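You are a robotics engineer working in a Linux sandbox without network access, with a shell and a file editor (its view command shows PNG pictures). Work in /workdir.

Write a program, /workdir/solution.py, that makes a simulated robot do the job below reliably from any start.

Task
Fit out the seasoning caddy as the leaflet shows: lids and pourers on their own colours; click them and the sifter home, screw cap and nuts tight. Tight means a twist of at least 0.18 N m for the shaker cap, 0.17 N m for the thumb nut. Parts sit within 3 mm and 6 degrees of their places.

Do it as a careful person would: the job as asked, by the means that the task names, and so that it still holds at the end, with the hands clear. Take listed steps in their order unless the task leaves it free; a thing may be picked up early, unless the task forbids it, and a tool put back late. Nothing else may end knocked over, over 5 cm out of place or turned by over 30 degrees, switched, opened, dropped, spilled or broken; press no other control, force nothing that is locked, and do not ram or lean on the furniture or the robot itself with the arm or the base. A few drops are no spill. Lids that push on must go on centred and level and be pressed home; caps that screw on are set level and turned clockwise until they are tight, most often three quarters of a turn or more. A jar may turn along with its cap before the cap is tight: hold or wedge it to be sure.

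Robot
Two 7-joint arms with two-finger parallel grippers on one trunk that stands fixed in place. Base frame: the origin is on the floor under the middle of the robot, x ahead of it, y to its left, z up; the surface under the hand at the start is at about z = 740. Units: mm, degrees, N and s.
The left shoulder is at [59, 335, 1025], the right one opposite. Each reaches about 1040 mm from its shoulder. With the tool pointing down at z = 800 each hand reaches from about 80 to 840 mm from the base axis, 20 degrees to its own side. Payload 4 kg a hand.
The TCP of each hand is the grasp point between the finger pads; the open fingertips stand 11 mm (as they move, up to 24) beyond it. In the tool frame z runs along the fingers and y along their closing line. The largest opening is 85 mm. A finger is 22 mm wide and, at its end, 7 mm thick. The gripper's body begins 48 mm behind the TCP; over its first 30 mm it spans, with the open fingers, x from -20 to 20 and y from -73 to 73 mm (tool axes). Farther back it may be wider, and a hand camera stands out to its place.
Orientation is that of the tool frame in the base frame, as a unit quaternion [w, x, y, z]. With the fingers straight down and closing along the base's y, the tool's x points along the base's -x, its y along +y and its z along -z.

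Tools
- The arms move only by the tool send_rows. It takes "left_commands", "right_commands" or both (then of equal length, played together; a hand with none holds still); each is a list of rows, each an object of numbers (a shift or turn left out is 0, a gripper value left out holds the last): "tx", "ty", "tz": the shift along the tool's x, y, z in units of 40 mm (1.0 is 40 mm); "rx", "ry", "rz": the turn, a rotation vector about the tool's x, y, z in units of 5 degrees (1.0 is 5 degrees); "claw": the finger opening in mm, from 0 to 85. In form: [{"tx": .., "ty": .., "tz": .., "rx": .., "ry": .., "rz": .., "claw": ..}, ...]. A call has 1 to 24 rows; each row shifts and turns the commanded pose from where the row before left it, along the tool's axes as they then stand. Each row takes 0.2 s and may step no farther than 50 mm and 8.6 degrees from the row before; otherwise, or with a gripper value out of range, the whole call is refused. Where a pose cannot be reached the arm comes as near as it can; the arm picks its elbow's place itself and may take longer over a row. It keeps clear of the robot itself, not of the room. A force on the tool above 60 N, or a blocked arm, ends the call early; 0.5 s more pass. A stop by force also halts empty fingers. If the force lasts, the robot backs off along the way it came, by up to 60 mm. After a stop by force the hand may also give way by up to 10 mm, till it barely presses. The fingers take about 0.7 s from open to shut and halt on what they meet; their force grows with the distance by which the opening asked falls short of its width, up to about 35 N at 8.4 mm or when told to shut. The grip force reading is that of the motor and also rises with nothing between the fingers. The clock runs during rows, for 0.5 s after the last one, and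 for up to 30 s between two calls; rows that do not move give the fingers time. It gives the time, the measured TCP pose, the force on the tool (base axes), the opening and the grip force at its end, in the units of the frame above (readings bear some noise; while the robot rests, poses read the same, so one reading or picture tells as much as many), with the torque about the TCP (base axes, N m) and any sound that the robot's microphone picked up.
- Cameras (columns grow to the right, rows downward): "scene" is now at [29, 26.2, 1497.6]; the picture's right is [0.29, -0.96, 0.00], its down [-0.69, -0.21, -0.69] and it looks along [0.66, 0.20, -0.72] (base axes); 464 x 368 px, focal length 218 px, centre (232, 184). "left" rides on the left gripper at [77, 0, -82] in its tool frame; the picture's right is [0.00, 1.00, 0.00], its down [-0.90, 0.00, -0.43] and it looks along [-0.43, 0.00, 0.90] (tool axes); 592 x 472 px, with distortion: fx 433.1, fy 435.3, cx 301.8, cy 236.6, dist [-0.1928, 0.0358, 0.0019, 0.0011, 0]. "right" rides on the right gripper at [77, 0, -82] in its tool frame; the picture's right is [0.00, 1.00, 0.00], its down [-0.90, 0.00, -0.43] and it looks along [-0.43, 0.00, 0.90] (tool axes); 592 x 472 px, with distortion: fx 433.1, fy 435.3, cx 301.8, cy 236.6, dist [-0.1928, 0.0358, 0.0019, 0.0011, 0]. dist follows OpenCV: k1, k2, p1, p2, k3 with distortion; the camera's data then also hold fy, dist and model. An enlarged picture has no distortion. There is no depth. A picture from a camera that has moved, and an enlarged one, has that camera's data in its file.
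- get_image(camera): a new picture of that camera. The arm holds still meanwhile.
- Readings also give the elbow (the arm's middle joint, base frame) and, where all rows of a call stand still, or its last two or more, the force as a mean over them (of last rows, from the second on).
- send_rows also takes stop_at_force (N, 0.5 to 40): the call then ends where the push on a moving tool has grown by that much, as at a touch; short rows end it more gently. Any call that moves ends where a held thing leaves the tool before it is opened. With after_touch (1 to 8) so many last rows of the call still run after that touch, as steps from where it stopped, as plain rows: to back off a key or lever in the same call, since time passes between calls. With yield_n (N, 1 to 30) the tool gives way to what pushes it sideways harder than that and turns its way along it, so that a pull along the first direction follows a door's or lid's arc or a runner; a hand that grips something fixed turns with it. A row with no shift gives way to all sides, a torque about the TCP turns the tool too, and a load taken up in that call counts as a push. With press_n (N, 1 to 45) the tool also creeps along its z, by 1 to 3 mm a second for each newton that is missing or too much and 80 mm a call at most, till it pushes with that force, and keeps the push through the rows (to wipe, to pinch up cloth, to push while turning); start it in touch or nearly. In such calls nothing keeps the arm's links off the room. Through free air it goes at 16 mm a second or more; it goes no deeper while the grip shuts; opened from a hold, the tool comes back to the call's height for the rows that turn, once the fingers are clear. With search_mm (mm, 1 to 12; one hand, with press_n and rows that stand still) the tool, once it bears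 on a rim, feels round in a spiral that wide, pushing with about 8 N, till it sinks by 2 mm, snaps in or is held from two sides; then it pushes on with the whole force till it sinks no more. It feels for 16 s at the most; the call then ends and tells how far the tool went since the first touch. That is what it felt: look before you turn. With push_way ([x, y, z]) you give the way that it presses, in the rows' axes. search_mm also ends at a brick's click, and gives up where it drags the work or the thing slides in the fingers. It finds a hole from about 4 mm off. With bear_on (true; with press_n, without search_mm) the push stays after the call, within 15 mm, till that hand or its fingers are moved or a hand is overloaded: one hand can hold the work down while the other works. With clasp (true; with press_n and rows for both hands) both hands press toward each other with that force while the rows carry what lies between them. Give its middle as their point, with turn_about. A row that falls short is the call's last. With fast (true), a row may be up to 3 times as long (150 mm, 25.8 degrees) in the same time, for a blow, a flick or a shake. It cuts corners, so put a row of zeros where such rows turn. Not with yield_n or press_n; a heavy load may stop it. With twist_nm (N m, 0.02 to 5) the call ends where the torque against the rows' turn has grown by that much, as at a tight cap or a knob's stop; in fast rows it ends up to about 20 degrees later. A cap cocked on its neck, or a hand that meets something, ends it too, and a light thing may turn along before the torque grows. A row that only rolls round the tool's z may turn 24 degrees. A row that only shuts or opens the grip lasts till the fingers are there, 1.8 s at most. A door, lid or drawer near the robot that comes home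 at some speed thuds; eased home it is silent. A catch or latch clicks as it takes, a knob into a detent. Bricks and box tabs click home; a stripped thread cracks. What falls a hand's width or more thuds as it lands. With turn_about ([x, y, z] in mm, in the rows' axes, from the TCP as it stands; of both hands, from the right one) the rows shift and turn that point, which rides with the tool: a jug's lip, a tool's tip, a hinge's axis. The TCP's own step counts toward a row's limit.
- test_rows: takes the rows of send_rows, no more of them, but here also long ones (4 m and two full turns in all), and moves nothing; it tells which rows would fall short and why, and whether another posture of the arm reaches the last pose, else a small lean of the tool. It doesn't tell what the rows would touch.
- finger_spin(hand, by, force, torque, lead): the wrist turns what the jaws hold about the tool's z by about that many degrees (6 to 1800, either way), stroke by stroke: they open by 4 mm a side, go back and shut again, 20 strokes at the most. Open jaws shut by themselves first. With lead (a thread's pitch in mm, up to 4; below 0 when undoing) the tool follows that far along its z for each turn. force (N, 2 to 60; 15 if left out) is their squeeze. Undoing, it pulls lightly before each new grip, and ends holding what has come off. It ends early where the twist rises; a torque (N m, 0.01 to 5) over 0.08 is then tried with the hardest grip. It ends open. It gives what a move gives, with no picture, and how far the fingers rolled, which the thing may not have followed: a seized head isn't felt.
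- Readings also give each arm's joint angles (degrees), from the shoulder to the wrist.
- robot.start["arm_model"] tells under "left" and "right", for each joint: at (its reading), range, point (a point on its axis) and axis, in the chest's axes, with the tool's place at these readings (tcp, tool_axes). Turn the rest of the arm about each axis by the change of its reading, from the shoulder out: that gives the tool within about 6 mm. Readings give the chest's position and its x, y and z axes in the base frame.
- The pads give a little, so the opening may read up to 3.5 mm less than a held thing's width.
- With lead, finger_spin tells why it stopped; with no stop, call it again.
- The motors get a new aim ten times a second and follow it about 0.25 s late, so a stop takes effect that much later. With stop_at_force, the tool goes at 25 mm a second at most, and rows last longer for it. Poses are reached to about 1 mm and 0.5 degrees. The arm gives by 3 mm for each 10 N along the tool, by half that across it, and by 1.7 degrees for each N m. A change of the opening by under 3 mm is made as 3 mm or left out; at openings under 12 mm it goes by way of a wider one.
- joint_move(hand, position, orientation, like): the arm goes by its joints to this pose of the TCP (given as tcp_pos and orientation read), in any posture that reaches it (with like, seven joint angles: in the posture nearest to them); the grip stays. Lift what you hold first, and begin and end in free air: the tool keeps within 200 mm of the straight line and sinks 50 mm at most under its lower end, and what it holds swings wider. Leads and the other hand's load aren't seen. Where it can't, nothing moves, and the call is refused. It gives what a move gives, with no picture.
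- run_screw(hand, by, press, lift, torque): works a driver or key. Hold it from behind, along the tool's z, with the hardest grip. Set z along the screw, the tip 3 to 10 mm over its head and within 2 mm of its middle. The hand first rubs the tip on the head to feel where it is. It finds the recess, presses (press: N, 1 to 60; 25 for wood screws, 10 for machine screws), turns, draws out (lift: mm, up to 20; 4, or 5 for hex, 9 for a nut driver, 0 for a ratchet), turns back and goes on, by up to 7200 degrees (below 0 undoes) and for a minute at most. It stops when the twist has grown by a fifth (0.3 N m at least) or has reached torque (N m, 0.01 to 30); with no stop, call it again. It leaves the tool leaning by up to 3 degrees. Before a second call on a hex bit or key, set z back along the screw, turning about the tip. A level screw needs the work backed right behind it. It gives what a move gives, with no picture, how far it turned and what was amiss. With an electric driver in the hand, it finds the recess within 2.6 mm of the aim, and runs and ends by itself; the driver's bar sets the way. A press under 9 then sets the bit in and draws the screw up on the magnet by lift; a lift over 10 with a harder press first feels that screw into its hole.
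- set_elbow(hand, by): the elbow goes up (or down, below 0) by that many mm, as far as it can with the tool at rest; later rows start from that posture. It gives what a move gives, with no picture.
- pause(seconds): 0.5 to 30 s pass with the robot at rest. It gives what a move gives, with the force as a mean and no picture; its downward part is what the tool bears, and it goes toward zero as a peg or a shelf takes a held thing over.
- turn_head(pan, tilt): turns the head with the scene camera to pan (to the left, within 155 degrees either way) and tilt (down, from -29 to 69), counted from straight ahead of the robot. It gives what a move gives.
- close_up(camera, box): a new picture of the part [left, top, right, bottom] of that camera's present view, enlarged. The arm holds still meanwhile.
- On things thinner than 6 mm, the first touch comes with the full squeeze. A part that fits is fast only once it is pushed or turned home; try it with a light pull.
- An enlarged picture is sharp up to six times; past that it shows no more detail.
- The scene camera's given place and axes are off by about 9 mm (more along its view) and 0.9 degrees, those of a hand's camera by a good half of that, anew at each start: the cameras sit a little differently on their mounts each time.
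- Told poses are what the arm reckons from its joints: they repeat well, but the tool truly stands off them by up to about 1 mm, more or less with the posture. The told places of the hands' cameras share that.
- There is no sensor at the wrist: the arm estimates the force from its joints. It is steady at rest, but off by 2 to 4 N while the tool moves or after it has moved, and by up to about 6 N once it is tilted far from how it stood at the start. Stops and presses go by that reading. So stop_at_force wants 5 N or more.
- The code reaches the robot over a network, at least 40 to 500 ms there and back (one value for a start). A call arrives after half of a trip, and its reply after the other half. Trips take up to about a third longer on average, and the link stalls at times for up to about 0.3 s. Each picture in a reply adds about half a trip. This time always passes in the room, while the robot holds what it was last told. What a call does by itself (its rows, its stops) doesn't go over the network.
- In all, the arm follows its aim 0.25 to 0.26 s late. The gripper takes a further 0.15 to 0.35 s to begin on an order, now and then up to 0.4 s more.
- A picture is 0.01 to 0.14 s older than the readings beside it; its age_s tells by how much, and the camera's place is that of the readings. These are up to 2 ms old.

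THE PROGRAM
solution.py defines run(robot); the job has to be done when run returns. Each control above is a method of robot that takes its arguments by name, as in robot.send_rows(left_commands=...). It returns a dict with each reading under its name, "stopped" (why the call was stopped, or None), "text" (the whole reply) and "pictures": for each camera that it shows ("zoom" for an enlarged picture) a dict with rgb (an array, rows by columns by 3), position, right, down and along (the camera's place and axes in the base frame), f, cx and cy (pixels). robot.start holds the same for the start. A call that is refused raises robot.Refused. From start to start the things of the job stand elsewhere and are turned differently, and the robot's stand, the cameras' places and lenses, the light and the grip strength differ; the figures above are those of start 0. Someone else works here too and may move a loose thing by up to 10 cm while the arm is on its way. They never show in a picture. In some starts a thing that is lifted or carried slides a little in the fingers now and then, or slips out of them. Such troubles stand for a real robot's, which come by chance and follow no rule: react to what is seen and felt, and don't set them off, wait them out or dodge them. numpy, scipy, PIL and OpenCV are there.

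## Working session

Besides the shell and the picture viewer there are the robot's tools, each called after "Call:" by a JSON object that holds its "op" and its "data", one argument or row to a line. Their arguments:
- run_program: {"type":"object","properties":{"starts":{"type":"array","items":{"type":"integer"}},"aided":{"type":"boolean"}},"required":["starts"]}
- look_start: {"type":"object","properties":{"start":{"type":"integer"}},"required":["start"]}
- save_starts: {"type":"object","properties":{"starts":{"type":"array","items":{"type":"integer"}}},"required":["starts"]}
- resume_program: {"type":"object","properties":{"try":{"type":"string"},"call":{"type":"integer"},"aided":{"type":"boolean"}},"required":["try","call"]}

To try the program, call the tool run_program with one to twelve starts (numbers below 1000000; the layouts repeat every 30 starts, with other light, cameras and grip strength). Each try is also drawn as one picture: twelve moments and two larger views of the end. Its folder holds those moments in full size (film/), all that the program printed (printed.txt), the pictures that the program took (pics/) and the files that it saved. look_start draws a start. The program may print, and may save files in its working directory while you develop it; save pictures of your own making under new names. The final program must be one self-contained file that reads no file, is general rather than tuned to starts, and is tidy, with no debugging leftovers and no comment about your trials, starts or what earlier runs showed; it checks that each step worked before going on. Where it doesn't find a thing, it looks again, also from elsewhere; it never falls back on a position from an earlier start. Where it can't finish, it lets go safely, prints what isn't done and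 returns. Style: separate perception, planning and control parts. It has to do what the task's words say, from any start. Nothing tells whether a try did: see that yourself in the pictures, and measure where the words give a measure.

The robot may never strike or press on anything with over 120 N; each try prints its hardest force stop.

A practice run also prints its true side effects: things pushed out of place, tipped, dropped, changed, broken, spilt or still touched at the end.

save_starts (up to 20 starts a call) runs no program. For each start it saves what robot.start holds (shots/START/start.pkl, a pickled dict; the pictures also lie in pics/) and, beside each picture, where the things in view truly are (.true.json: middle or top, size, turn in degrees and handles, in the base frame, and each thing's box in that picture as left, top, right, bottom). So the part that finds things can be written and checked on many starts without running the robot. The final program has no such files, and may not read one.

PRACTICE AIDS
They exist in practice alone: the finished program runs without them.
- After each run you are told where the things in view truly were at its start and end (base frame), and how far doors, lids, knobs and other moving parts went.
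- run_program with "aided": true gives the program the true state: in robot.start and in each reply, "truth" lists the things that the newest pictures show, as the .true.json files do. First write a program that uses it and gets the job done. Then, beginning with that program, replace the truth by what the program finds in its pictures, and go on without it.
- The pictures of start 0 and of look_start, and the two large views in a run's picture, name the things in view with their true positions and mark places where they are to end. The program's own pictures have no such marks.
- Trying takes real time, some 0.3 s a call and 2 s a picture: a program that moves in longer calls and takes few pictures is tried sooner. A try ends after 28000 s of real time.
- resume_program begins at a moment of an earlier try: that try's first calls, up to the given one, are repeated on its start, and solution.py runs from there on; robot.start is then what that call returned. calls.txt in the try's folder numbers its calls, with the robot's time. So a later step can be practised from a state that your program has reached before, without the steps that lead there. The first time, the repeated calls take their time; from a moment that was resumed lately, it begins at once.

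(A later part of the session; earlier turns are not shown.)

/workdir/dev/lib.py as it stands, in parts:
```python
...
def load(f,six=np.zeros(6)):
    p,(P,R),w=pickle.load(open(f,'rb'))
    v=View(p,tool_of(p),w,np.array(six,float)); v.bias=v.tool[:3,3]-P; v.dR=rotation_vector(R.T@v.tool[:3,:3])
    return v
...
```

```bash
cd /workdir; sed -n 291,530p src/f_job.py; cat dev/build.py; ls dev
```

```text
        goal = self.bring(hand, goal, self.tray, 52)
        self.lower(hand, goal)
        self.release(hand, goal)
        view = hand.look()
        self.refresh(self.tray, view)
        self.refresh(jar, view)
        note('placed', (inverse(self.tray.pose @ place) @ jar.pose)[:3, 3])
        self.tray.mount(jar, jar.pose)

    def set_on(self, closure, jar, height, entry):
        """Lays a closure loosely on its jar, where it rests at about that height."""
        hand, goal = self.take(closure, frame(jar.position + Z * height), ['left', 'right'], range(0, 45, 5))
        rest = self.lower(hand, self.bring(hand, goal, jar, entry))
        self.release(hand, rest)
        jar.mount(closure, rest)

    def click_on(self, closure, jar):
        depth, top, opening = {POURER: (8, 20.3, 13), SIFTER: (7, 11.3, 13), LID: (6.7, 25.5, 0)}[closure.model]
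        if not closure.is_fitted:
            self.link.sounds.clear()
            self.set_on(closure, jar, jar.model.height - depth + 1.5, depth + 4)
        hand, seat = self.left, jar.model.height - depth
        touch = plan_upright(jar.position + Z * (seat + top + 1.5 + fingertip(opening)), opening, obstacle_points(self.known(closure, jar)))
        self.travel(hand, backed_off(touch, 50), 60)
        before = closure.position
        self.refresh(closure, hand.look(), 1.5)
        touch = shifted(touch, closure.position - before)
        hand.claw(opening)
        hand.go(backed_off(touch, 5), 10)
        for depth in range(4, 30, 4):
            hand.move(hand.pressing(touch, depth), 2, touching=True)
            note('press', depth, hand.pose[:3, 3] - touch[:3, 3], hand.read('force'))
            if hand.read('force')[2] > (14 if self.has_clicked() else 34):
                break
        hand.move(touch, 3, touching=True)
        hand.go(backed_off(touch, 25), 10)
        hand.claw(60)
        closure.pose = frame(jar.position + Z * seat)
        if not self.has_clicked():
            raise Trouble(f'the {closure.name} did not click home')

    def has_clicked(self):
        return [sound for sound in self.link.sounds if sound in ('snap', 'pop')][-1:] == ['snap']

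    def screw_cap(self, cap, shaker):
        if not cap.is_fitted:
            self.set_on(cap, shaker, 74.5, 15)
            self.run_down(cap)
        self.tighten(cap, shaker)

    def run_down(self, cap):
        """Spins the cap down its thread; a light push keeps the jar from turning along."""
        hand, yaw = self.left, bearing('left', cap.position) + 300
        for _ in range(3):
            grip = frame(cap.position + Z * (10 + fingertip(51.4)), pointing(yaw))
            self.travel(hand, backed_off(grip, 30), 64)
            hand.go(grip, 8)
            hand.claw(0)
            start = hand.pose[2, 3]
            hand.move(hand.pressing(grip, 9), 3, touching=True)
            end = shifted(turned(grip, -Z * 250, grip[:3, 3]), -Z * 250 / 360 * 3)
            hand.move(hand.pressing(end, 9), 3, 20, touching=True)
            note('spun', hand.pose[:3, 3] - grip[:3, 3], hand.read('force'))
            hand.move(end, 3, touching=True)
            hand.claw(64)
            cap.pose = shifted(cap.pose, Z * (hand.pose[2, 3] - start))
            hand.go(backed_off(end, 30), 10)

    def tighten(self, cap, shaker):
        """The right hand holds the jar and feels the twist while the left one turns the cap."""
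        left, right = self.left, self.right
        self.refresh(cap, self.look_down(left, cap.position, 260), 2.0)
        shaker.pose = frame((*cap.position[:2], shaker.position[2]))
        hold = plan_hold(shaker, obstacle_points(self.known(shaker, cap)))
        if hold is None:
            raise Trouble('there is no way to hold the shaker')
        grip = frame(shaker.position + Z * (81 + fingertip(51.4)), pointing(heading(hold[:3, 2]) + 220))
        note('hold', yaw_and_tilt('right', hold))
        self.fly(left, backed_off(grip, 170), 64)
        self.fly(right, backed_off(hold, 70), 66)
        right.go(backed_off(hold, 30), 10)
        right.go(hold, 5, stop_at_force=10)
        right.claw(0)
        left.go(backed_off(grip, 30), 20)
        twist = 0.0
        for stroke in range(8):
            left.go(grip, 5, stop_at_force=10)
            free = right.twist_about(shaker.position)
            left.claw(0)
            for angle in range(5, 81, 5):
                left.move(shifted(turned(grip, -Z * angle, grip[:3, 3]), -Z * angle / 120), touching=True)
                twist = free - right.twist_about(shaker.position)
                note('twist', angle, twist)
                if twist > 0.38:
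                    break
            left.claw(64)
            note('released', free - right.twist_about(shaker.position))
            if twist > 0.38:
                break
        left.go(backed_off(left.aim, 170), 20)
        right.claw(66)
        right.go(backed_off(hold, 70), 10)
        cap.pose = frame(shaker.position + Z * 68.5)
        if twist < 0.3:
            raise Trouble('the cap did not get tight')

    def fit_handle(self, handle, place):
        """The hand that holds the handle can't see its feet, so the other one sights them onto the studs."""
        self.check_tray()
        hand, goal = self.take(handle, self.tray.pose @ place, ['left'], (0, 10, 20, 30))
        goal = self.bring(hand, goal, self.tray, 22)
        for _ in range(4):
            self.sight_handle(hand)
            miss = apply(inverse(goal) @ handle.pose, np.array([X, -X]) * STUD_X) - np.array([X, -X]) * STUD_X
            note('holes', miss[0], miss[1])
            hand.go(shifted(goal, Z * 22) @ inverse(hand.grip), 4, turn_step=1)
            if np.abs(miss[:, :2]).max() < 2.5:
                try:
                    self.lower(hand, goal)
                    break
                except Trouble:
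                    hand.go(shifted(hand.pose, Z * 18), 4)
        else:
            raise Trouble('the handle did not go onto its studs')
        self.release(hand, goal)
        self.tray.mount(handle, goal)

    def sight_handle(self, holder):
        """Measures the held handle against the tray, which each of the views shows with it."""
        self.handle.pose = holder.aim @ holder.grip
        views, across = [], heading(self.tray.pose[:3, 1])
        for end, way, lean, distance in ((1, 97, 55, 260), (1, 42, 60, 260), (-1, 32, 70, 330)):
            stud = apply(self.tray.pose, np.array([end * STUD_X, 0, 48]))
            self.right.move(camera_toward(stud, distance, pointing(across + way + 180, lean)), 45)
            view = self.right.look()
            seen, _ = fit_pose(TRAY, self.tray.pose, [view], (2, 2, 2, 0.3, 0.3, 0.3), [*self.known(self.tray), self.handle])
            view.move_by(self.tray.pose @ inverse(seen))
            views.append(view)
        self.handle.pose, support = fit_pose(HANDLE, self.handle.pose, views, (2.5, 2.5, 2.5, 1.5, 1.5, 0.7),
                                             self.known(self.tray), self.handle.pose @ frame(Z * 50))
        note('handle support', support)
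        holder.grip = inverse(holder.aim) @ self.handle.pose
        self.right.move(shifted(self.right.aim, Z * 40 - Y * 300), 45)
        self.park(self.right)

    def screw_nut(self, nut, end):
        hand = self.left
        if not nut.is_fitted:
            self.check_tray()
            hand, goal = self.take(nut, self.tray.pose @ frame((end * STUD_X, 0, 43)), ['left'], (0, 5, 10, 15))
            rest = self.lower(hand, self.bring(hand, goal, self.tray, 10))
            self.release(hand, rest)
            self.tray.mount(nut, rest)
        axes = pointing(heading(-end * self.tray.pose[:3, 0]), -10)
        middle = frame(np.array([*nut.position[:2], TABLE + 46]) - axes[:, 2] * fingertip(24.4), axes)
        self.travel(hand, backed_off(middle, 80), 32)
        hand.go(middle, 6, stop_at_force=10)
        for _ in range(3):
            self.run_nut_down(nut, turned(middle, Z * 40, nut.position))
            if self.nut_twist(nut, turned(middle, Z * 15, nut.position)) > 0.25:
                hand.go(backed_off(hand.aim, 80), 10)
                return
        raise Trouble('a thumb nut did not get tight')

    def run_nut_down(self, nut, start):
        """Turns a nut with a light squeeze, which slips before the tray would turn, till it sinks no more."""
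        hand, heights = self.left, []
        for _ in range(14):
            hand.go(start, 4)
            for _ in range(3):
                hand.ratchet(nut.position, 80, 22.0, 31.0)
            nut.pose, support = fit_pose(NUT, nut.pose, [hand.look()], (0.3, 0.3, 1.5, 0, 0, 0))
            heights.append(nut.position[2] - TABLE - WALL)
            note('nut', nut.position - self.tray.position, support, hand.read('force'))
            if len(heights) > 1 and heights[-2] - heights[-1] < 0.3 and heights[-1] < 5:
                return

    def nut_twist(self, nut, start):
        """Winds a nut up more and more. The twist is what the hand's torque drops by as the fingers open."""
        hand, twist = self.left, 0.0
        for angle in range(6, 31, 3):
            hand.go(start, 4)
            hand.claw(0)
            hand.move(turned(start, -Z * angle, nut.position), touching=True)
            wound = hand.twist_about(nut.position)
            hand.claw(31)
            twist = wound - hand.twist_about(nut.position)
            note('nut twist', angle, twist)
            if twist > 0.25:
                break
        return twist

    # ---------------------------------------------------------------- setbacks

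    def carry_out(self, thing, step, where):
        """Does a step, and tries it again after a setback."""
        for tries_left in (3, 2, 1, 0):
            try:
                return step(thing, where)
            except Trouble as trouble:
                note('TROUBLE', trouble)
                if not tries_left:
                    raise
                print(f'Setback: {trouble}. Trying again.')
                self.draw_back()
                self.check_tray()

    def draw_back(self):
        """Takes both hands up and out of the work; a thing that is still held stays in the fingers."""
        for hand in self.hands.values():
            hand.resync()
            if hand.load and not hand.holds(hand.load):
                hand.load.pose = standing((*hand.aim[:2, 3], hand.load.base))
                hand.load = None
            if not hand.load and hand.read('grip_force') > 10:
                hand.claw(hand.opening + 10)
            if hand.aim[2, 3] < TABLE + 200:
                hand.move(shifted(hand.aim, Z * 60) if hand.load else backed_off(hand.aim, 70), 8)


def like(pose, model_pose):
    """Of a pose and its twin after half a turn, the one that is turned more like the model."""
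    return pose if pose[:3, 0] @ model_pose[:3, 0] > 0 else pose @ standing((0, 0, 0), 180)


def run(robot):
    job = Job(robot)
    job.survey()
    for thing, step, where in job.steps():
        checkpoint(job, thing)
        job.carry_out(thing, step, where)
    checkpoint(job, None)
    job.look_down(job.left, job.tray.position, 330)
    job.park(job.left)
import sys,glob,re
# build.py [stop=N] [resume=run:step] [exp=file] | final
a=dict(x.split('=') if '=' in x else (x,1) for x in sys.argv[1:])
src=''.join(open(f).read() for f in sorted(glob.glob('/workdir/src/[a-f]_*.py')))
if 'final' in a:
    import ast
    t=ast.parse(src); L=src.split('\n'); drop=set()
    for n in ast.walk(t):
        if isinstance(n,ast.Expr) and isinstance(n.value,ast.Call) and getattr(n.value.func,'id','') in('note','checkpoint'): drop|=set(range(n.lineno-1,n.end_lineno))
    src='\n'.join(l for i,l in enumerate(L) if i not in drop).rstrip()+'\n'
else:
    r=a.get('resume'); src+=open('/workdir/dev/hooks.py').read()
    src+='STOP=%d\nRESUME=%r\n'%(int(a.get('stop',99)),r and (r.split(':')[0],int(r.split(':')[1])))
    if 'exp' in a: src+=open(a['exp']).read()
compile(src,'s','exec'); open('/workdir/solution.py','w').write(src)
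base.py
build.py
col.py
dr.py
e1.py
e2.py
e3.py
e4.py
e5.py
hooks.py
lg.sh
lib.py
m1.py
m2.py
m3.py
m4.py
m5.py
sheet.py
show.py
sl.py
sub.py
t1.py
t2.py
t3.py
t4.py
t5.py
t6.py
vis.py
x1.py
x2.py
x3.py
x4.py
x5.py
x6.py
x7.py
```

```bash
cd /workdir; cat dev/hooks.py dev/lib.py dev/sub.py dev/lg.sh dev/t5.py; cat dev/x7.py; ls runs | tail -30; ls shots
```

```text
# ---- dev hooks
import pickle, time, traceback, os
np.set_printoptions(suppress=True, precision=2, linewidth=200)
_log = open('log.txt', 'w'); _n = [0, 0, 0.0]; _t0 = time.time()
def note(*a):
    print('[%d p%d %.0fs]' % (_n[0], _n[1], _n[2]), *[('%.2f' % x if isinstance(x, (float, np.floating)) else x) for x in a], file=_log, flush=True)
class Spy:
    def __init__(s, r): s.r = r; s.start = r.start; s.Refused = r.Refused
    def __getattr__(s, name):
        def call(**k):
            _n[0] += 1; rep = getattr(s.r, name)(**k); _n[2] = rep.get('t', _n[2])
            if name == 'get_image': TRUTH[0] = rep.get('truth')
            extra = [l for l in rep['text'].split('\n') if l and not l.startswith(('t:', 'left_', 'right_', 'chest', 'head', 'left joints', 'right joints'))]
            if extra and name not in ('get_image', 'close_up'): note('  <' + name + '>', rep['stopped'], '|', ' / '.join(extra)[:300])
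            return rep
        return call
TRUTH = [None]
def truth_of(*names):
    t = TRUTH[0]
    if t is None: return ''
    t = t.get('things', t) if isinstance(t, dict) else t
    return [(x['name'], x.get('centre'), x.get('yaw'), x.get('tilt')) for x in t if any(n in x['name'] for n in names)]
_look = Hand.look
def _saving_look(self, *a, **k):
    v = _look(self, *a, **k); _n[1] += 1
    os.makedirs('v', exist_ok=True)
    cv2.imwrite('v/%03d.png' % _n[1], v.rgb[..., ::-1])
    j = JOB[0]
    pickle.dump(dict(side=self.side, tool=v.tool, opening=v.opening, mount=self.mount, focal=v.focal, centre=v.centre, lens=v.lens,
                     load=self.load and j.things.index(self.load), grip=self.grip, poses=[t.pose for t in j.things], call=_n[0]), open('v/%03d.pkl' % _n[1], 'wb'))
    return v
Hand.look = _saving_look
JOB = [None]
_init = Job.__init__
def _job_init(self, robot):
    _init(self, robot); JOB[0] = self
Job.__init__ = _job_init
def checkpoint(job, thing):
    k = [s[0] for s in job.steps()].index(thing) if thing else 19
    note('=========== step', k, thing and thing.name, 'call', _n[0], 'real', round(time.time() - _t0))
    order = lambda l: [job.things.index(t) for t in l]
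    pickle.dump(dict(poses=[t.pose for t in job.things + [job.rack]], riders=[order(t.riders) for t in job.things], shorts=order(job.shorts), nuts=order(job.nuts), n=list(_n),
                     hands={s: (h.mount, h.camera_shift, h.aim) for s, h in job.hands.items()}), open('cp%d.pkl' % k, 'wb'))
    if k >= STOP: raise SystemExit
def restore(job, path):
    d = pickle.load(open(path, 'rb'))
    for t, p in zip(job.things + [job.rack], d['poses']): t.pose = p
    if 'fitted' in d:
        for i in d['fitted']: job.tray.mount(job.things[i], job.things[i].pose)
    else:
        for t, r in zip(job.things, d['riders']):
            for i in r: t.mount(job.things[i], job.things[i].pose)
    job.shorts = [job.things[i] for i in d['shorts']]; job.nuts = [job.things[i] for i in d['nuts']]; _n[:] = d['n']
    for s, (m, c, a) in d['hands'].items(): job.hands[s].mount, job.hands[s].camera_shift, job.hands[s].aim = m, c, a
_run = run
def run(robot):
    robot = Spy(robot)
    try:
        if RESUME:
            _survey, _steps = Job.survey, Job.steps
            job = Job(robot); restore(job, '/workdir/runs/%s/cp%d.pkl' % RESUME)
            if EXPERIMENT: EXPERIMENT(job, robot)
            else:
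                for thing, step, where in job.steps()[RESUME[1]:]:
                    checkpoint(job, thing); (job.carry_out(thing, step, where) if hasattr(job, 'carry_out') else step(thing, where))
        elif EXPERIMENT:
            job = Job(robot); job.survey(); checkpoint(job, job.long); EXPERIMENT(job, robot)
        else: _run(robot)
    except SystemExit: pass
    except Exception:
        note(traceback.format_exc()); print(traceback.format_exc().strip().split('\n')[-1][:200])
    note('END real', round(time.time() - _t0))
EXPERIMENT = None
import glob,pickle,time,sys,os
def note(*a): pass
exec(''.join(open(f).read() for f in sorted(glob.glob('/workdir/src/[a-e]_*.py'))))
np.set_printoptions(suppress=True,precision=2,linewidth=170)
def load(f,six=np.zeros(6)):
    p,(P,R),w=pickle.load(open(f,'rb'))
    v=View(p,tool_of(p),w,np.array(six,float)); v.bias=v.tool[:3,3]-P; v.dR=rotation_vector(R.T@v.tool[:3,:3])
    return v
def overlay(v,items,others=()):
    im=v.rgb[...,::-1].copy()
    for model,pose in items:
        P,_=visible_contour(v,model,pose,others)
        for u in v.project(P): cv2.circle(im,tuple(np.round(u*16).astype(int)),9,(255,255,0),-1,cv2.LINE_AA,4)
    return im
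def sheet(ims,out,cols=3,scale=1):
    ims=[cv2.resize(i,(int(592*scale),int(472*scale)),interpolation=cv2.INTER_AREA) for i in ims]
    while len(ims)%cols: ims.append(np.zeros_like(ims[0]))
    cv2.imwrite(out,np.vstack([np.hstack(ims[i:i+cols]) for i in range(0,len(ims),cols)]))
MODELS=[TRAY,HANDLE,LONG_DIVIDER,SHORT_DIVIDER,SHORT_DIVIDER,CRUET,CRUET,SHAKER,POURER,POURER,SIFTER,CAP,POT,POT,POT,LID,LID,LID,NUT,NUT]
COLS='walnut walnut bamboo bamboo bamboo black green red black green dotted red blue pink yellow blue pink yellow brass brass'.split()
def rec(run,n):
    d=pickle.load(open(f'/workdir/runs/{run}/v/{n:03d}.pkl','rb')); rgb=cv2.imread(f'/workdir/runs/{run}/v/{n:03d}.png')[...,::-1].copy()
    v=View(dict(rgb=rgb,f=d['focal'][0],fy=d['focal'][1],cx=d['centre'][0]+.5,cy=d['centre'][1]+.5,dist=d['lens']),d['tool'],d['opening'],d['mount'])
    v.things=[Thing(str(i),m,c) for i,(m,c) in enumerate(zip(MODELS,COLS))]
    for t,p in zip(v.things,d['poses']): t.pose=p
    v.load=d['load']; v.grip=d['grip']
    if v.load is not None: v.things[v.load].pose=v.tool@v.grip
    return v
def sub(path, a, b, n=1):
    path = '/workdir/' + path
    s = open(path).read(); assert s.count(a) >= 1, (path, a); assert n == 0 or s.count(a) == 1, ('many', path, a)
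    open(path, 'w').write(s.replace(a, b))
def between(path, a, b, new):
    path = '/workdir/' + path
    s = open(path).read(); i = s.index(a); j = s.index(b, i) if b else len(s)
    open(path, 'w').write(s[:i] + new + s[j:])
#!/bin/bash
# lg.sh RUN [grep -v pattern]
grep -v "${2:-zzzz}" /workdir/runs/$1/log.txt | sed 's/^\[\([0-9]*\) p\([0-9]*\) [0-9]*s\]/\1 p\2/; s/  */ /g' | cut -c1-${W:-150}
exec(open('/workdir/dev/lib.py').read())
V='v' in sys.argv
if V:
    def note(*a): print(*[round(x,2) if isinstance(x,float) else x for x in a])
runs=['025_start2','026_start9','026_start10','026_start11','027_start7']; src={'025_start2':'023_start2','027_start7':'023_start7'}
sel=[a for a in sys.argv[1:] if ':' in a]; ims=[]; out={}
for run in runs:
    cp=pickle.load(open(f'runs/{src.get(run,run)}/cp0.pkl','rb')); rack=Thing('rack',RACK,'bamboo'); rack.pose=cp['poses'][-1]
    if (cp['poses'][2][:3,3]-rack.position)@rack.pose[:3,1]>0: rack.pose=rack.pose@standing((0,0,0),180)
    for i,n,x in pickle.load(open(f'runs/{run}/drops.pkl','rb')):
        tag=f'{run[9:]}:{n}'
        if sel and tag not in sel: continue
        vs=[rec(run,n+k) for k in range(4)]; th=vs[0].things[i]; known=[t for t in vs[0].things if t.pose is not None and t is not th]+[rack]
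        t0=time.time(); cl=clues(vs[0],th,known); c=np.array(x['centre'],float)
        d=[np.linalg.norm(k[:2]-c[:2]) for k in cl]; k=int(np.argmin(d)) if d else -1
        tray=vs[0].things[0]; tp,_=fit_pose(TRAY,tray.pose,vs,(6,6,0,0,0,2),known[1:])
        if run[:3]=='027': tray.riders=vs[0].things[2:8]
        tray.move_to(tp)
        pose,merit=find_anyhow(vs,th,known,c+(30,30,0))
        mid=apply(pose,bounds(th.model).mean(0))
        print(tag,COLS[i],f'clue {k}/{len(cl)} d{d[k] if d else -1:.0f}','merit %.2f'%merit,'err',(mid-c).round(0) if 'none' not in x else mid.round(0),'tilt %.0f'%angle_between(pose[:3,2],Z),x.get('tilt'),'%.1fs'%(time.time()-t0))
        out[tag]=(run,n,i,pose,rack.pose)
        for v in vs[1:4] if sel else vs[2:3]:
            s=max(50,np.ptp(th.model.cloud,axis=0).max()*1.0); u=v.project(mid); M=np.array([[110/s,0,110-u[0]*110/s],[0,110/s,110-u[1]*110/s]])
            im=cv2.warpAffine(v.rgb[...,::-1].copy(),M,(220,220),flags=cv2.INTER_CUBIC)
            if sel: ims.append(cv2.cvtColor(cv2.warpAffine((v.mask(tint(th))*255).astype(np.uint8),M,(220,220)),cv2.COLOR_GRAY2BGR))
            for q in v.project(visible_contour(v,th.model,pose,known)[0]): cv2.circle(im,tuple(np.round((M@[*q,1])*16).astype(int)),9,(255,255,0),-1,cv2.LINE_AA,4)
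            cv2.putText(im,tag,(4,16),0,0.55,(0,0,255),2); ims.append(im)
C=6 if sel else 8
while len(ims)%C: ims.append(ims[0]*0)
cv2.imwrite('tmp/a.png',np.vstack([np.hstack(ims[i:i+C]) for i in range(0,len(ims),C)]))
if not sel: pickle.dump(out,open('tmp/fallen.pkl','wb'))
NAMES={'long divider':'long divider','short divider':'short divider','black cruet':'soy','green cruet':'vinegar','shaker':'chilli shaker','black pourer':'pourer','green pourer':'pourer','sifter':'sifter','cap':'cap','blue pot':'salt pot','pink pot':'sugar pot','yellow pot':'pepper pot','blue lid':'lid','pink lid':'lid','yellow lid':'lid','handle':'handle','thumb nut':'nut'}
def true_thing(job,thing,gone):
    t=TRUTH[0]; t=t.get('things',t) if isinstance(t,dict) else t
    c=[x for x in t if NAMES[thing.name] in x['name']]
    others=[o.position[:2] for o in job.things if o is not thing and o.model is thing.model and o.pose is not None]+[g[1] for g in gone if g[0] is thing.model]
    c=[x for x in c if all(np.linalg.norm(np.array(x['centre'][:2])-o)>6 for o in others)]
    return c[0] if c else None
def EXPERIMENT(job,robot):
    rng=np.random.default_rng(int(job.tray.position[0]*100)); gone=[]; data=[]
    order=[job.stoppers[0],job.stoppers[1],job.stoppers[2],job.nuts[0],job.cap,*job.lids,job.pots[1],job.nuts[1]]
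    for thing in order:
        if thing.is_fitted: continue
        try:
            start=thing.position.copy()
            hand,_=job.take(thing,shifted(thing.pose,Z*0),['left','right'],range(0,45,5) if isinstance(thing.model,Lathe) else (0,10,20) if thing is job.handle else (0,))
            k=rng.uniform(.7,1.1) if thing not in (job.nuts[1],job.lids[2],job.cap) else 0.1 if isinstance(thing.model,Lathe) else rng.uniform(0,.7)
            spot=start+k*(job.tray.position-start)+rng.uniform(-25,25,3); spot[0]=max(spot[0],500); spot[2]=TABLE+(135 if k>.3 else 110)+(20 if thing is job.handle else 0)
            at=turned(frame(spot,thing.pose[:3,:3]),rng.uniform(-1,1,3)*(0,0,20),spot)@inverse(hand.grip)
            at=turned(at,at[:3,1]*(rng.uniform(10,30) if k>.3 else 100)*(1 if isinstance(thing.model,Lathe) else .1),spot)
            hand.move(shifted(hand.aim,Z*100)); hand.move(at,30)
            hand.send([{'claw':85}]); hand.load=None; thing.pose=None; robot.pause(seconds=1.5)
            job.look_down(hand,spot); n0=_n[1]; x=true_thing(job,thing,gone); note('DROP',thing.name,spot,x and {k:v for k,v in x.items() if k not in('box','name')})
            if x is None: x=dict(centre=[spot[0],spot[1],750],none=1)
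            c=np.array(x['centre']); gone.append((thing.model,c[:2])); b=bearing(hand.side,c)+180
            for yaw,lean in ((0,25.5),(-65,55),(65,55)):
                hand.move(camera_toward(c,300,pointing(b+yaw,lean)),45); hand.look()
            hand.move(camera_over(hand.side,c,440),45)
            data.append((job.things.index(thing),n0,x)); pickle.dump(data,open('drops.pkl','wb'))
        except Trouble as e:
            note('skip',thing.name,e); job.draw_back()
            for h in job.hands.values():
                if h.load: h.claw(85); h.load.pose=None; h.load=None
007_start9
008_start1
009_start1
010_start1
011_start1
012_start1
013_start1
014_start1
015_start1
016_start1
017_start1
018_start1
019_start1
020_start1
021_start1
022_start1
023_start0
023_start2
023_start3
023_start4
023_start5
023_start6
023_start7
023_start8
024_start1
025_start2
026_start10
026_start11
026_start9
027_start7
0
1
10
11
12
13
14
15
16
17
18
19
2
3
4
5
6
7
8
9
```

View /workdir/start0/pics/000_scene.png

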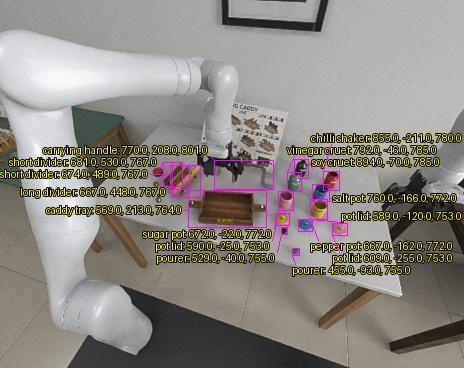

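```bash
cd /workdir; ls shots/0 shots/0/pics; python3 - <<'E'
import json,glob,collections,numpy as np
R=collections.defaultdict(list)
for s in range(20):
    seen={}
    for f in glob.glob(f'shots/{s}/pics/*.true.json'):
        d=json.load(open(f)); d=d.get('things',d) if isinstance(d,dict) else d
        for x in d: seen[(x['name'],tuple(x['centre']))]=x
    for (n,c),x in seen.items(): R[n].append((*c,x.get('yaw',0) or 0))
for n,v in R.items():
    v=np.array(v); print(n,len(v),v.min(0),v.max(0))
print(R['caddy tray']); print(R['long divider']); print(R['carrying handle'])
E
```

```text
shots/0:
pics
start.pkl

shots/0/pics:
000_left.json
000_left.png
000_left.true.json
000_right.json
000_right.png
000_right.true.json
000_scene.json
000_scene.png
000_scene.true.json
caddy tray 20 [ 561.  185.  764. -106.] [616. 224. 764. -76.]
long divider 20 [535. 425. 767. -30.] [719. 454. 767.  19.]
short divider 40 [543. 466. 767. -30.] [735. 538. 767.  19.]
salt pot 20 [ 664. -256.  772. -126.] [ 766. -149.  772.  -70.]
sugar pot 20 [ 662.  -46.  772. -108.] [710.  -2. 772. -68.]
pepper pot 20 [ 663. -162.  772. -117.] [ 748. -100.  772.  -75.]
soy cruet 20 [ 761. -177.  785. -121.] [894. -47. 785. -61.]
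vinegar cruet 20 [ 755.  -53.  785. -111.] [813.  24. 785. -55.]
chilli shaker 20 [ 769. -255.  780. -122.] [899. -85. 780. -56.]
carrying handle 20 [712. 181. 801. -96.] [793. 249. 801. -78.]
pot lid 60 [ 571. -259.  753. -116.] [682.  -3. 753. -61.]
pourer 40 [ 443. -131.  755. -123.] [543.  88. 755. -52.]
[(569.0, 213.0, 764.0, -77.0), (605.0, 224.0, 764.0, -87.0), (613.0, 217.0, 764.0, -87.0), (578.0, 203.0, 764.0, -96.0), (590.0, 195.0, 764.0, -95.0), (601.0, 219.0, 764.0, -97.0), (605.0, 210.0, 764.0, -88.0), (616.0, 196.0, 764.0, -95.0), (561.0, 212.0, 764.0, -98.0), (596.0, 191.0, 764.0, -105.0), (589.0, 203.0, 764.0, -76.0), (598.0, 215.0, 764.0, -101.0), (607.0, 194.0, 764.0, -87.0), (585.0, 220.0, 764.0, -85.0), (566.0, 204.0, 764.0, -106.0), (572.0, 199.0, 764.0, -94.0), (569.0, 223.0, 764.0, -87.0), (578.0, 216.0, 764.0, -101.0), (566.0, 185.0, 764.0, -90.0), (566.0, 208.0, 764.0, -98.0)]
[(667.0, 448.0, 767.0, -10.0), (609.0, 454.0, 767.0, 6.0), (578.0, 445.0, 767.0, 8.0), (571.0, 441.0, 767.0, -23.0), (556.0, 448.0, 767.0, -30.0), (587.0, 448.0, 767.0, -14.0), (630.0, 442.0, 767.0, 14.0), (584.0, 431.0, 767.0, -15.0), (707.0, 441.0, 767.0, 9.0), (719.0, 434.0, 767.0, -11.0), (595.0, 443.0, 767.0, 19.0), (631.0, 448.0, 767.0, 8.0), (669.0, 431.0, 767.0, -23.0), (625.0, 445.0, 767.0, -1.0), (625.0, 426.0, 767.0, 3.0), (600.0, 446.0, 767.0, 12.0), (683.0, 441.0, 767.0, -3.0), (535.0, 443.0, 767.0, -11.0), (634.0, 425.0, 767.0, 13.0), (644.0, 443.0, 767.0, 0)]
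[(770.0, 208.0, 801.0, -92.0), (793.0, 184.0, 801.0, -84.0), (781.0, 190.0, 801.0, -92.0), (759.0, 220.0, 801.0, -94.0), (730.0, 207.0, 801.0, -96.0), (763.0, 247.0, 801.0, -94.0), (762.0, 183.0, 801.0, -86.0), (779.0, 235.0, 801.0, -92.0), (736.0, 214.0, 801.0, -81.0), (785.0, 207.0, 801.0, -85.0), (791.0, 182.0, 801.0, -87.0), (750.0, 249.0, 801.0, -88.0), (749.0, 181.0, 801.0, -85.0), (746.0, 204.0, 801.0, -93.0), (777.0, 245.0, 801.0, -93.0), (747.0, 233.0, 801.0, -89.0), (747.0, 202.0, 801.0, -78.0), (779.0, 249.0, 801.0, -93.0), (712.0, 190.0, 801.0, -89.0), (765.0, 206.0, 801.0, -83.0)]
```

```bash
cd /workdir; ls runs/023_start2 runs/023_start2/film | head -60; cat runs/023_start2/printed.txt | head; tail -3 runs/023_start2/calls.txt | cut -c1-200
```

```text
runs/023_start2:
calls.txt
cp0.pkl
cp1.pkl
cp10.pkl
cp11.pkl
cp12.pkl
cp13.pkl
cp14.pkl
cp15.pkl
cp16.pkl
cp17.pkl
cp18.pkl
cp19.pkl
cp2.pkl
cp3.pkl
cp4.pkl
cp5.pkl
cp6.pkl
cp7.pkl
cp8.pkl
cp9.pkl
film
film.png
log.txt
pics
printed.txt
solution.py
v

runs/023_start2/film:
00_0s.png
01_44s.png
02_100s.png
03_143s.png
04_222s.png
05_307s.png
06_470s.png
07_647s.png
08_799s.png
09_933s.png
10_1148s.png
11_1322s.png
687 1319.0 s send_rows
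688 1319.4 s get_image
689 1322.0 s send_rows
```

View /workdir/runs/023_start2/film.png

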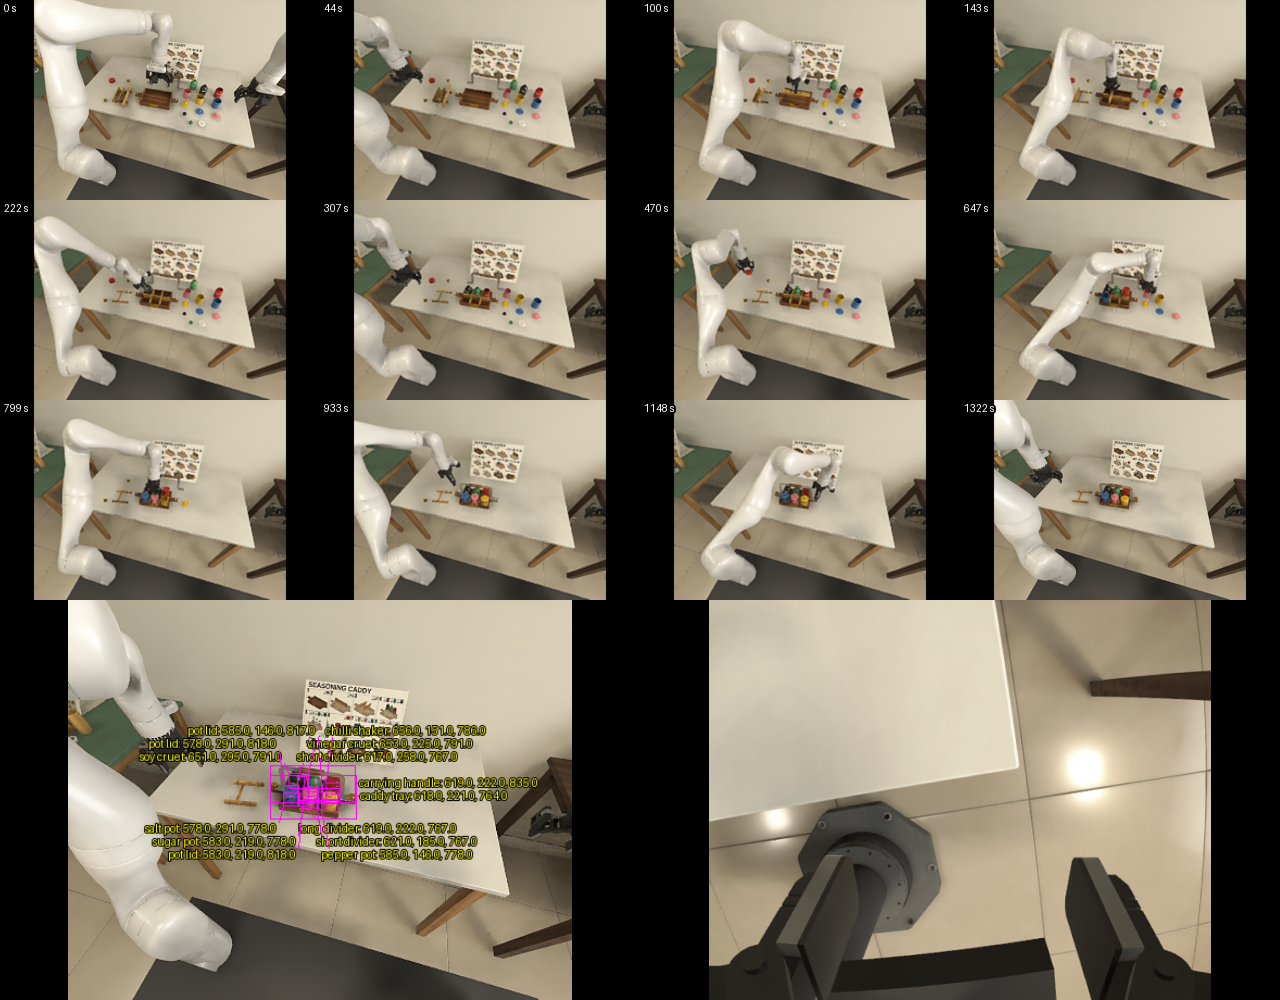

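```bash
cd /workdir; bash dev/lg.sh 023_start2 'in hand\|found\|press\|twist\|nut \[' | sed -n 1,110p; python3 -c "
import pickle;d=pickle.load(open('shots/0/start.pkl','rb'));import numpy as np;print(d['arm_model']['left'])"
```

```text
14 p7 camera left [-2.21 1.83 -8.54 -0.39 -0.31 0.2 ] [-0.76 1.13 0.02] [613.84 216.87 740.47] -87.38 0.71
29 p13 camera right [ 3.36 1.37 12.17 -0.3 -0.65 -0.37] [ 0.43 1.11 -0.48] [614.61 217.19 740.48] -87.31 0.72
33 p15 =========== step 0 long divider call 33 real 103
33 p15 plan long divider left [578.51 444.66 792.44] 187.85 [ 0. -0. 0.]
39 p16 grip 5.90 40.4
40 p17 refresh long divider [-1.01 0.59 0. ] 0.04 0.78
40 p17 held [-0.23 0.1 46.59] seen [-0.26 -0.03 -1.05] [-0.03 1.2 0. ]
44 p18 slide [0.72 0.05 0.23] [ 0.03 -1.46 0. ]
44 p18 refresh tray [0.07 0. 0. ] 0.01 0.76
47 p19 slide [0.08 0. 0.06] [ 0.04 -0.33 -0. ]
47 p19 miss [ 0.07 -0.31 0.69] [ 0.19 -0.06 -0.09]
48 p19 lower -2 46 [-2.02 -0.34 46.38] [-0.5 0.9 0.1] [-0.1 -0.35 -0.09]
49 p19 lower -2 27 [-2.14 -0.93 26.78] [-0.9 -0.6 0.8] [ 0.24 -0.02 0.03]
50 p19 lower 1.70 27 [ 1.2 0.02 26.58] [0.2 0.1 0.4] [ 0.19 0.17 -0.06]
51 p19 lower 1.70 23 [ 1.65 0.01 22.52] [0.5 1.3 0.1] [-0.04 -0.05 -0.02]
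52 p19 lower 1.20 -0.50 [ 1.58 -0.26 0.91] [-0.5 -1.5 4.8] [ 0.23 -0.09 -0.05]
57 p20 refresh tray [-0.41 -0.19 0. ] -0.03 0.72
57 p20 =========== step 1 short divider call 57 real 172
57 p20 plan short divider left [594.19 489.02 792.44] 187.89 [ 0. -0. 0.]
62 p21 grip 5.90 40.0
63 p22 refresh short divider [ 1.53 -0.22 0. ] 0.24 0.59
63 p22 held [-20.6 0.26 46.25] seen [ 0.54 -0.02 -1.5 ] [ 0.11 1.59 -0. ]
67 p23 slide [ 0.16 0. -0.28] [-0.01 0.06 0. ]
67 p23 refresh tray [ 0.01 -0.33 0. ] -0.02 0.72
70 p24 slide [ 0.27 0.01 -0.36] [-0.02 0.12 0. ]
70 p24 miss [-0.18 0.53 0.11] [-0.02 -0.05 0.06]
71 p24 lower -2 46 [-2.41 0.28 46.03] [-1.3 -1.5 -0.7] [ 0.34 -0.15 0.01]
72 p24 lower -2 27 [-2.32 0.08 26.43] [-0.3 -0.9 1.6] [ 0.37 -0.09 0.08]
73 p24 lower 1.70 27 [ 1.8 0.59 26.48] [ 0.6 0.4 -1.6] [0.09 0.12 0.05]
74 p24 lower 1.70 23 [ 1.64 0.15 23.06] [ 0.4 -1.7 -1.8] [ 0.25 0.22 -0.07]
75 p24 lower 1.20 -0.50 [2.15 0.13 0.2 ] [-1. -0.6 3. ] [ 0.08 0.1 -0.04]
80 p25 refresh tray [0.33 0.16 0. ] -0.01 0.74
80 p25 =========== step 2 short divider call 80 real 229
80 p25 plan short divider left [588.53 530.84 792.44] 187.70 [ 0. -0. 0.]
85 p26 grip 5.90 40.7
86 p27 refresh short divider [-0.13 -0.17 0. ] 0.03 0.65
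86 p27 held [-22.76 0.14 46.28] seen [ 1.71 -0.13 -1.35] [0.06 1.12 0. ]
90 p28 slide [ 0.28 -0.04 -0.26] [ 0.03 0.16 -0. ]
90 p28 refresh tray [-0.42 -0.04 0. ] -0.04 0.64
93 p29 slide [ 0.3 -0.03 -0.51] [ 0.04 0.1 -0. ]
93 p29 miss [-0.25 -0.13 -0.22] [ 0.11 -0.07 -0.28]
94 p29 lower -2 46 [-1.79 0.04 46.17] [1. 0.5 0.1] [-0.18 0.07 0.03]
95 p29 lower -2 27 [-1.42 -0.59 26.37] [ 0.1 -0.5 0.9] [ 0.29 -0.04 0.03]
96 p29 lower 1.70 27 [ 0.71 -0.27 26.22] [-1.4 0.4 1.5] [ 0.15 0.11 -0.02]
97 p29 lower 1.70 23 [ 2.07 0.05 23.02] [0. 1.3 1.1] [-0.07 0.11 -0.09]
98 p29 lower 1.20 -0.50 [ 2.15 -0.35 0.02] [-1.1 -0.5 4.5] [ 0.31 0.02 -0.04]
103 p30 refresh tray [ 2.25 -0.38 0. ] 0.40 0.72
103 p30 =========== step 3 black cruet call 103 real 296
103 p30 plan black cruet left [ 767.85 -120.37 808.18] 150.00 [-15. -25.98 0. ]
108 p31 grip 53.90 41.5
109 p32 refresh black cruet [-0.7 0.11 0. ] 0.00 0.53
109 p32 held [-31.44 0.2 61.07] seen [ 0.04 0.09 -1.1 ] [-0.1 -0.45 -0. ]
113 p33 slide [-1.2 -0.1 0.11] [ 0.08 -0.54 0. ]
113 p33 refresh tray [0.07 0.03 0. ] 0.06 0.71
116 p34 slide [ 0.15 -0.04 0.27] [0.04 0.19 0. ]
116 p34 miss [0.06 0.27 0.07] [ 0.09 -0.12 -0.19]
118 p34 down [-0.06 0.28 -0.68] [ 0.1 -1. 1.9]
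122 p35 refresh tray [-0.14 0.04 0. ] -0.08 0.71
122 p35 refresh black cruet [ 1.79 -0.01 0. ] 0.00 0.35
122 p35 placed [-0.01 0.04 0. ]
122 p35 =========== step 4 green cruet call 122 real 357
122 p35 plan green cruet right [810.52 -43.89 808.15] -160.00 [ 8.55 -23.49 0. ]
129 p36 grip 52.80 41.2
130 p37 refresh green cruet [ 0.51 -2.72 0. ] 0.00 0.36
130 p37 held [-25.46 1.58 62.13] seen [ 1.16 -0.28 -1.09] [0.1 0.07 0. ]
135 p38 slide [ 0.26 -0.08 -0.14] [0.06 0.04 0. ]
135 p38 refresh tray [1.1 1.23 0. ] 0.06 0.70
138 p39 slide [ 0.23 0.19 -0.04] [-0.12 0.06 0. ]
138 p39 miss [-0.01 -0.13 -0.03] [-0.19 -0.15 -0.13]
140 p39 down [ 0.28 -0.46 0.13] [-0.1 -0.5 3.3]
144 p40 refresh tray [ 0.14 -0.09 0. ] 0.02 0.65
144 p40 refresh green cruet [-0.89 0.69 0. ] -0.00 0.37
144 p40 placed [-0.82 -0.99 0. ]
144 p40 =========== step 5 shaker call 144 real 430
144 p40 plan shaker right [ 768.61 -237.11 807.56] -170.00 [ 2.6 -14.77 0. ]
149 p41 grip 53.70 41.2
150 p42 refresh shaker [-0.04 -0.91 0. ] 0.00 0.51
150 p42 held [-16.1 1.03 65.44] seen [ 0.91 -0.06 -0.88] [ 0.24 0.25 -0. ]
154 p43 slide [ 0.09 -0. 0.11] [-0.02 0.1 0. ]
154 p43 refresh tray [-0.63 -0.78 0. ] 0.15 0.72
157 p44 slide [ 0.28 -0.05 0.06] [0.02 0.2 0. ]
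157 p44 miss [0.29 0.06 0.57] [ 0.06 -0.13 0.28]
159 p44 down [-0.19 -0.01 0.23] [ 0.6 -0.4 4. ]
163 p45 refresh tray [ 0.43 -0.47 0. ] -0.13 0.61
163 p45 refresh shaker [0.13 0.28 0. ] -0.00 0.56
163 p45 placed [-0.84 -0.1 0. ]
163 p45 =========== step 6 black pourer call 163 real 491
163 p45 plan black pourer left [532.08 -10.42 772.57] 140.00 [ 0. -0. 0.]
169 p46 grip 26.00 42.1
170 p47 refresh black pourer [-0.12 -0.19 0. ] 0.00 0.61
170 p47 held [ 0.03 0.09 33.66] seen [-0.21 -0.02 1.04] [ 0.03 1.36 -0. ]
173 p48 slide [-0.46 0.05 -0.05] [-0.02 -0.86 0. ]
173 p48 refresh black cruet [-0.35 -0.29 0. ] 0.00 0.41
176 p49 slide [ 1.47 0. -2.26] [-0.04 -0.68 0. ]
176 p49 miss [ 1.06 -0.11 2.34] [0.46 0.55 0.1 ]
179 p50 slide [ 0.68 0. -0.79] [-0.02 0.23 0. ]
179 p50 miss [ 0.5 -0.32 0.89] [-0.22 -0.58 0.09]
181 p50 down [ 0.46 -0.77 2.81] [-0.9 -0.7 8. ]
186 p51 refresh black pourer [ 0.89 -0.26 0. ] -0.00 0.54
192 p51 <send_rows> None | heard: snap
195 p51 =========== step 7 green pourer call 195 real 570
195 p51 plan green pourer left [472.03 -60.92 772.57] 140.00 [ 0. -0. 0.]
200 p52 grip 25.30 41.5
201 p53 refresh green pourer [-0.44 -0.03 0. ] 0.00 0.53
201 p53 held [ 0.22 0.14 32.39] seen [0.14 0.02 0.81] [ 0.01 1.76 -0. ]
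204 p54 slide [-0.31 -0. -0.06] [-0. -0.84 -0. ]
204 p54 refresh green cruet [-0.49 1.02 0. ] -0.00 0.40
207 p55 slide [ 1.21 -0.01 -2. ] [-0. -0.8 -0. ]
207 p55 miss [ 1.06 -1.03 1.87] [ 0.6 0.55 -0.01]
210 p56 slide [ 0.56 -0. -0.81] [-0. -0.06 -0. ]
{'at': [-8.67, 26.34, -36.89, 83.96, 16.02, 75.06, 150.49], 'range': [[-175.0, 175.0], [-126.0, 126.0], [-175.0, 175.0], [2.0, 145.0], [-175.0, 175.0], [-117.0, 117.0], [-175.0, 175.0]], 'point': [[60.0, 330.0, -128.4], [59.2, 335.3, 0.0], [150.5, 355.7, 188.5], [240.1, 364.2, 378.8], [412.8, 259.5, 326.6], [501.7, 209.0, 299.2], [501.6, 208.9, 131.8]], 'axis': [[0.0, 0.0, -1.0], [-0.1507, 0.9886, 0.0], [0.4386, 0.0669, 0.8962], [0.4113, 0.8718, -0.2663], [0.8408, -0.4756, -0.2585], [0.4924, 0.8703, 0.0004], [-0.0004, 0.0007, -1.0]], 'slides': [False, False, False, False, False, False, False], 'tcp': [501.5, 209.0, -10.3], 'tool_axes': [[-1.0, -0.0001, 0.0004], [-0.0001, 1.0, 0.0007], [-0.0004, 0.0007, -1.0]]}
```

```bash
cd /workdir; for r in runs/023_*; do echo == $r; grep -h 'TROUBLE\|<send_rows> [^N]\|thud\|Error' $r/log.txt | cut -c1-190 | head -14; done
```

```text
== runs/023_start0
[64 p22 121s]   <send_rows> stopped in row 3 (left hand): the held thing left the tool; the commanded pose is now the measured one | stopped in row 3 (left hand): the held thing left the too
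[64 p22 121s] TROUBLE the left hand was stopped: stopped in row 3 (left hand): the held thing left the tool; the commanded pose is now the measured one
== runs/023_start2
== runs/023_start3
[55 p20 98s]   <send_rows> stopped in row 10 (left hand): the force on the tool changed by as much as was asked; the commanded pose now lies on the row's line, as far along as the tool got |
[78 p26 128s]   <send_rows> stopped in row 10 (left hand): the force on the tool changed by as much as was asked; the commanded pose now lies on the row's line, as far along as the tool got 
[101 p32 156s]   <send_rows> stopped in row 13 (left hand): the force on the tool changed by as much as was asked; the commanded pose now lies on the row's line, as far along as the tool got
[162 p47 241s]   <send_rows> stopped in row 10 (right hand): the force on the tool changed by as much as was asked; the commanded pose now lies on the row's line, as far along as the tool go
[162 p47 241s] TROUBLE the shaker did not go down
[173 p50 258s]   <send_rows> stopped in row 10 (right hand): the force on the tool changed by as much as was asked; the commanded pose now lies on the row's line, as far along as the tool go
[173 p50 258s] TROUBLE the shaker did not go down
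[184 p53 274s]   <send_rows> stopped in row 10 (right hand): the force on the tool changed by as much as was asked; the commanded pose now lies on the row's line, as far along as the tool go
[184 p53 274s] TROUBLE the shaker did not go down
[196 p56 291s] TROUBLE the shaker did not go down
== runs/023_start4
[153 p42 254s]   <send_rows> stopped in row 7 (right hand): the held thing left the tool; the commanded pose is now the measured one | stopped in row 7 (right hand): the held thing left the 
[153 p42 254s] TROUBLE the right hand was stopped: stopped in row 7 (right hand): the held thing left the tool; the commanded pose is now the measured one
[187 p56 316s] TROUBLE the shaker was not found
[220 p70 372s] TROUBLE the shaker was not found
[252 p84 426s] TROUBLE the shaker was not found
== runs/023_start5
[66 p22 111s]   <send_rows> stopped in row 7 (left hand): the held thing left the tool; the commanded pose is now the measured one | stopped in row 7 (left hand): the held thing left the too
[66 p22 111s] TROUBLE the left hand was stopped: stopped in row 7 (left hand): the held thing left the tool; the commanded pose is now the measured one
[95 p30 149s]   <send_rows> stopped in row 12 (left hand): the force on the tool changed by as much as was asked; the commanded pose now lies on the row's line, as far along as the tool got 
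[413 p91 610s]   <send_rows> stopped in row 4 (right hand): the held thing left the tool; the commanded pose is now the measured one | stopped in row 4 (right hand): the held thing left the 
[413 p91 610s] TROUBLE the right hand was stopped: stopped in row 4 (right hand): the held thing left the tool; the commanded pose is now the measured one
[695 p150 1050s] TROUBLE the thumb nut did not go down
== runs/023_start6
[101 p30 178s]   <send_rows> stopped in row 12 (left hand): the force on the tool changed by as much as was asked; the commanded pose now lies on the row's line, as far along as the tool got
[117 p33 203s] TROUBLE the left hand fell short of its goal
[350 p73 583s]   <send_rows> stopped in row 7 (right hand): the force on the tool changed by as much as was asked; the commanded pose now lies on the row's line, as far along as the tool got
[350 p73 583s] TROUBLE the blue pot did not go down
== runs/023_start7
[190 p53 284s] TROUBLE the black pourer did not go down
[203 p57 298s] TROUBLE the black pourer did not go down
[213 p60 309s] TROUBLE the black pourer did not go down
[226 p64 324s] TROUBLE the black pourer did not go down
== runs/023_start8
[90 p27 163s]   <send_rows> stopped in row 1 (left hand): the held thing left the tool; the commanded pose is now the measured one | stopped in row 1 (left hand): the held thing left the too
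[90 p27 163s] TROUBLE the left hand was stopped: stopped in row 1 (left hand): the held thing left the tool; the commanded pose is now the measured one
[94 p28 170s] TROUBLE there is no way to grip the short divider
[96 p29 171s] TROUBLE there is no way to grip the short divider
[98 p30 172s] TROUBLE there is no way to grip the short divider
```

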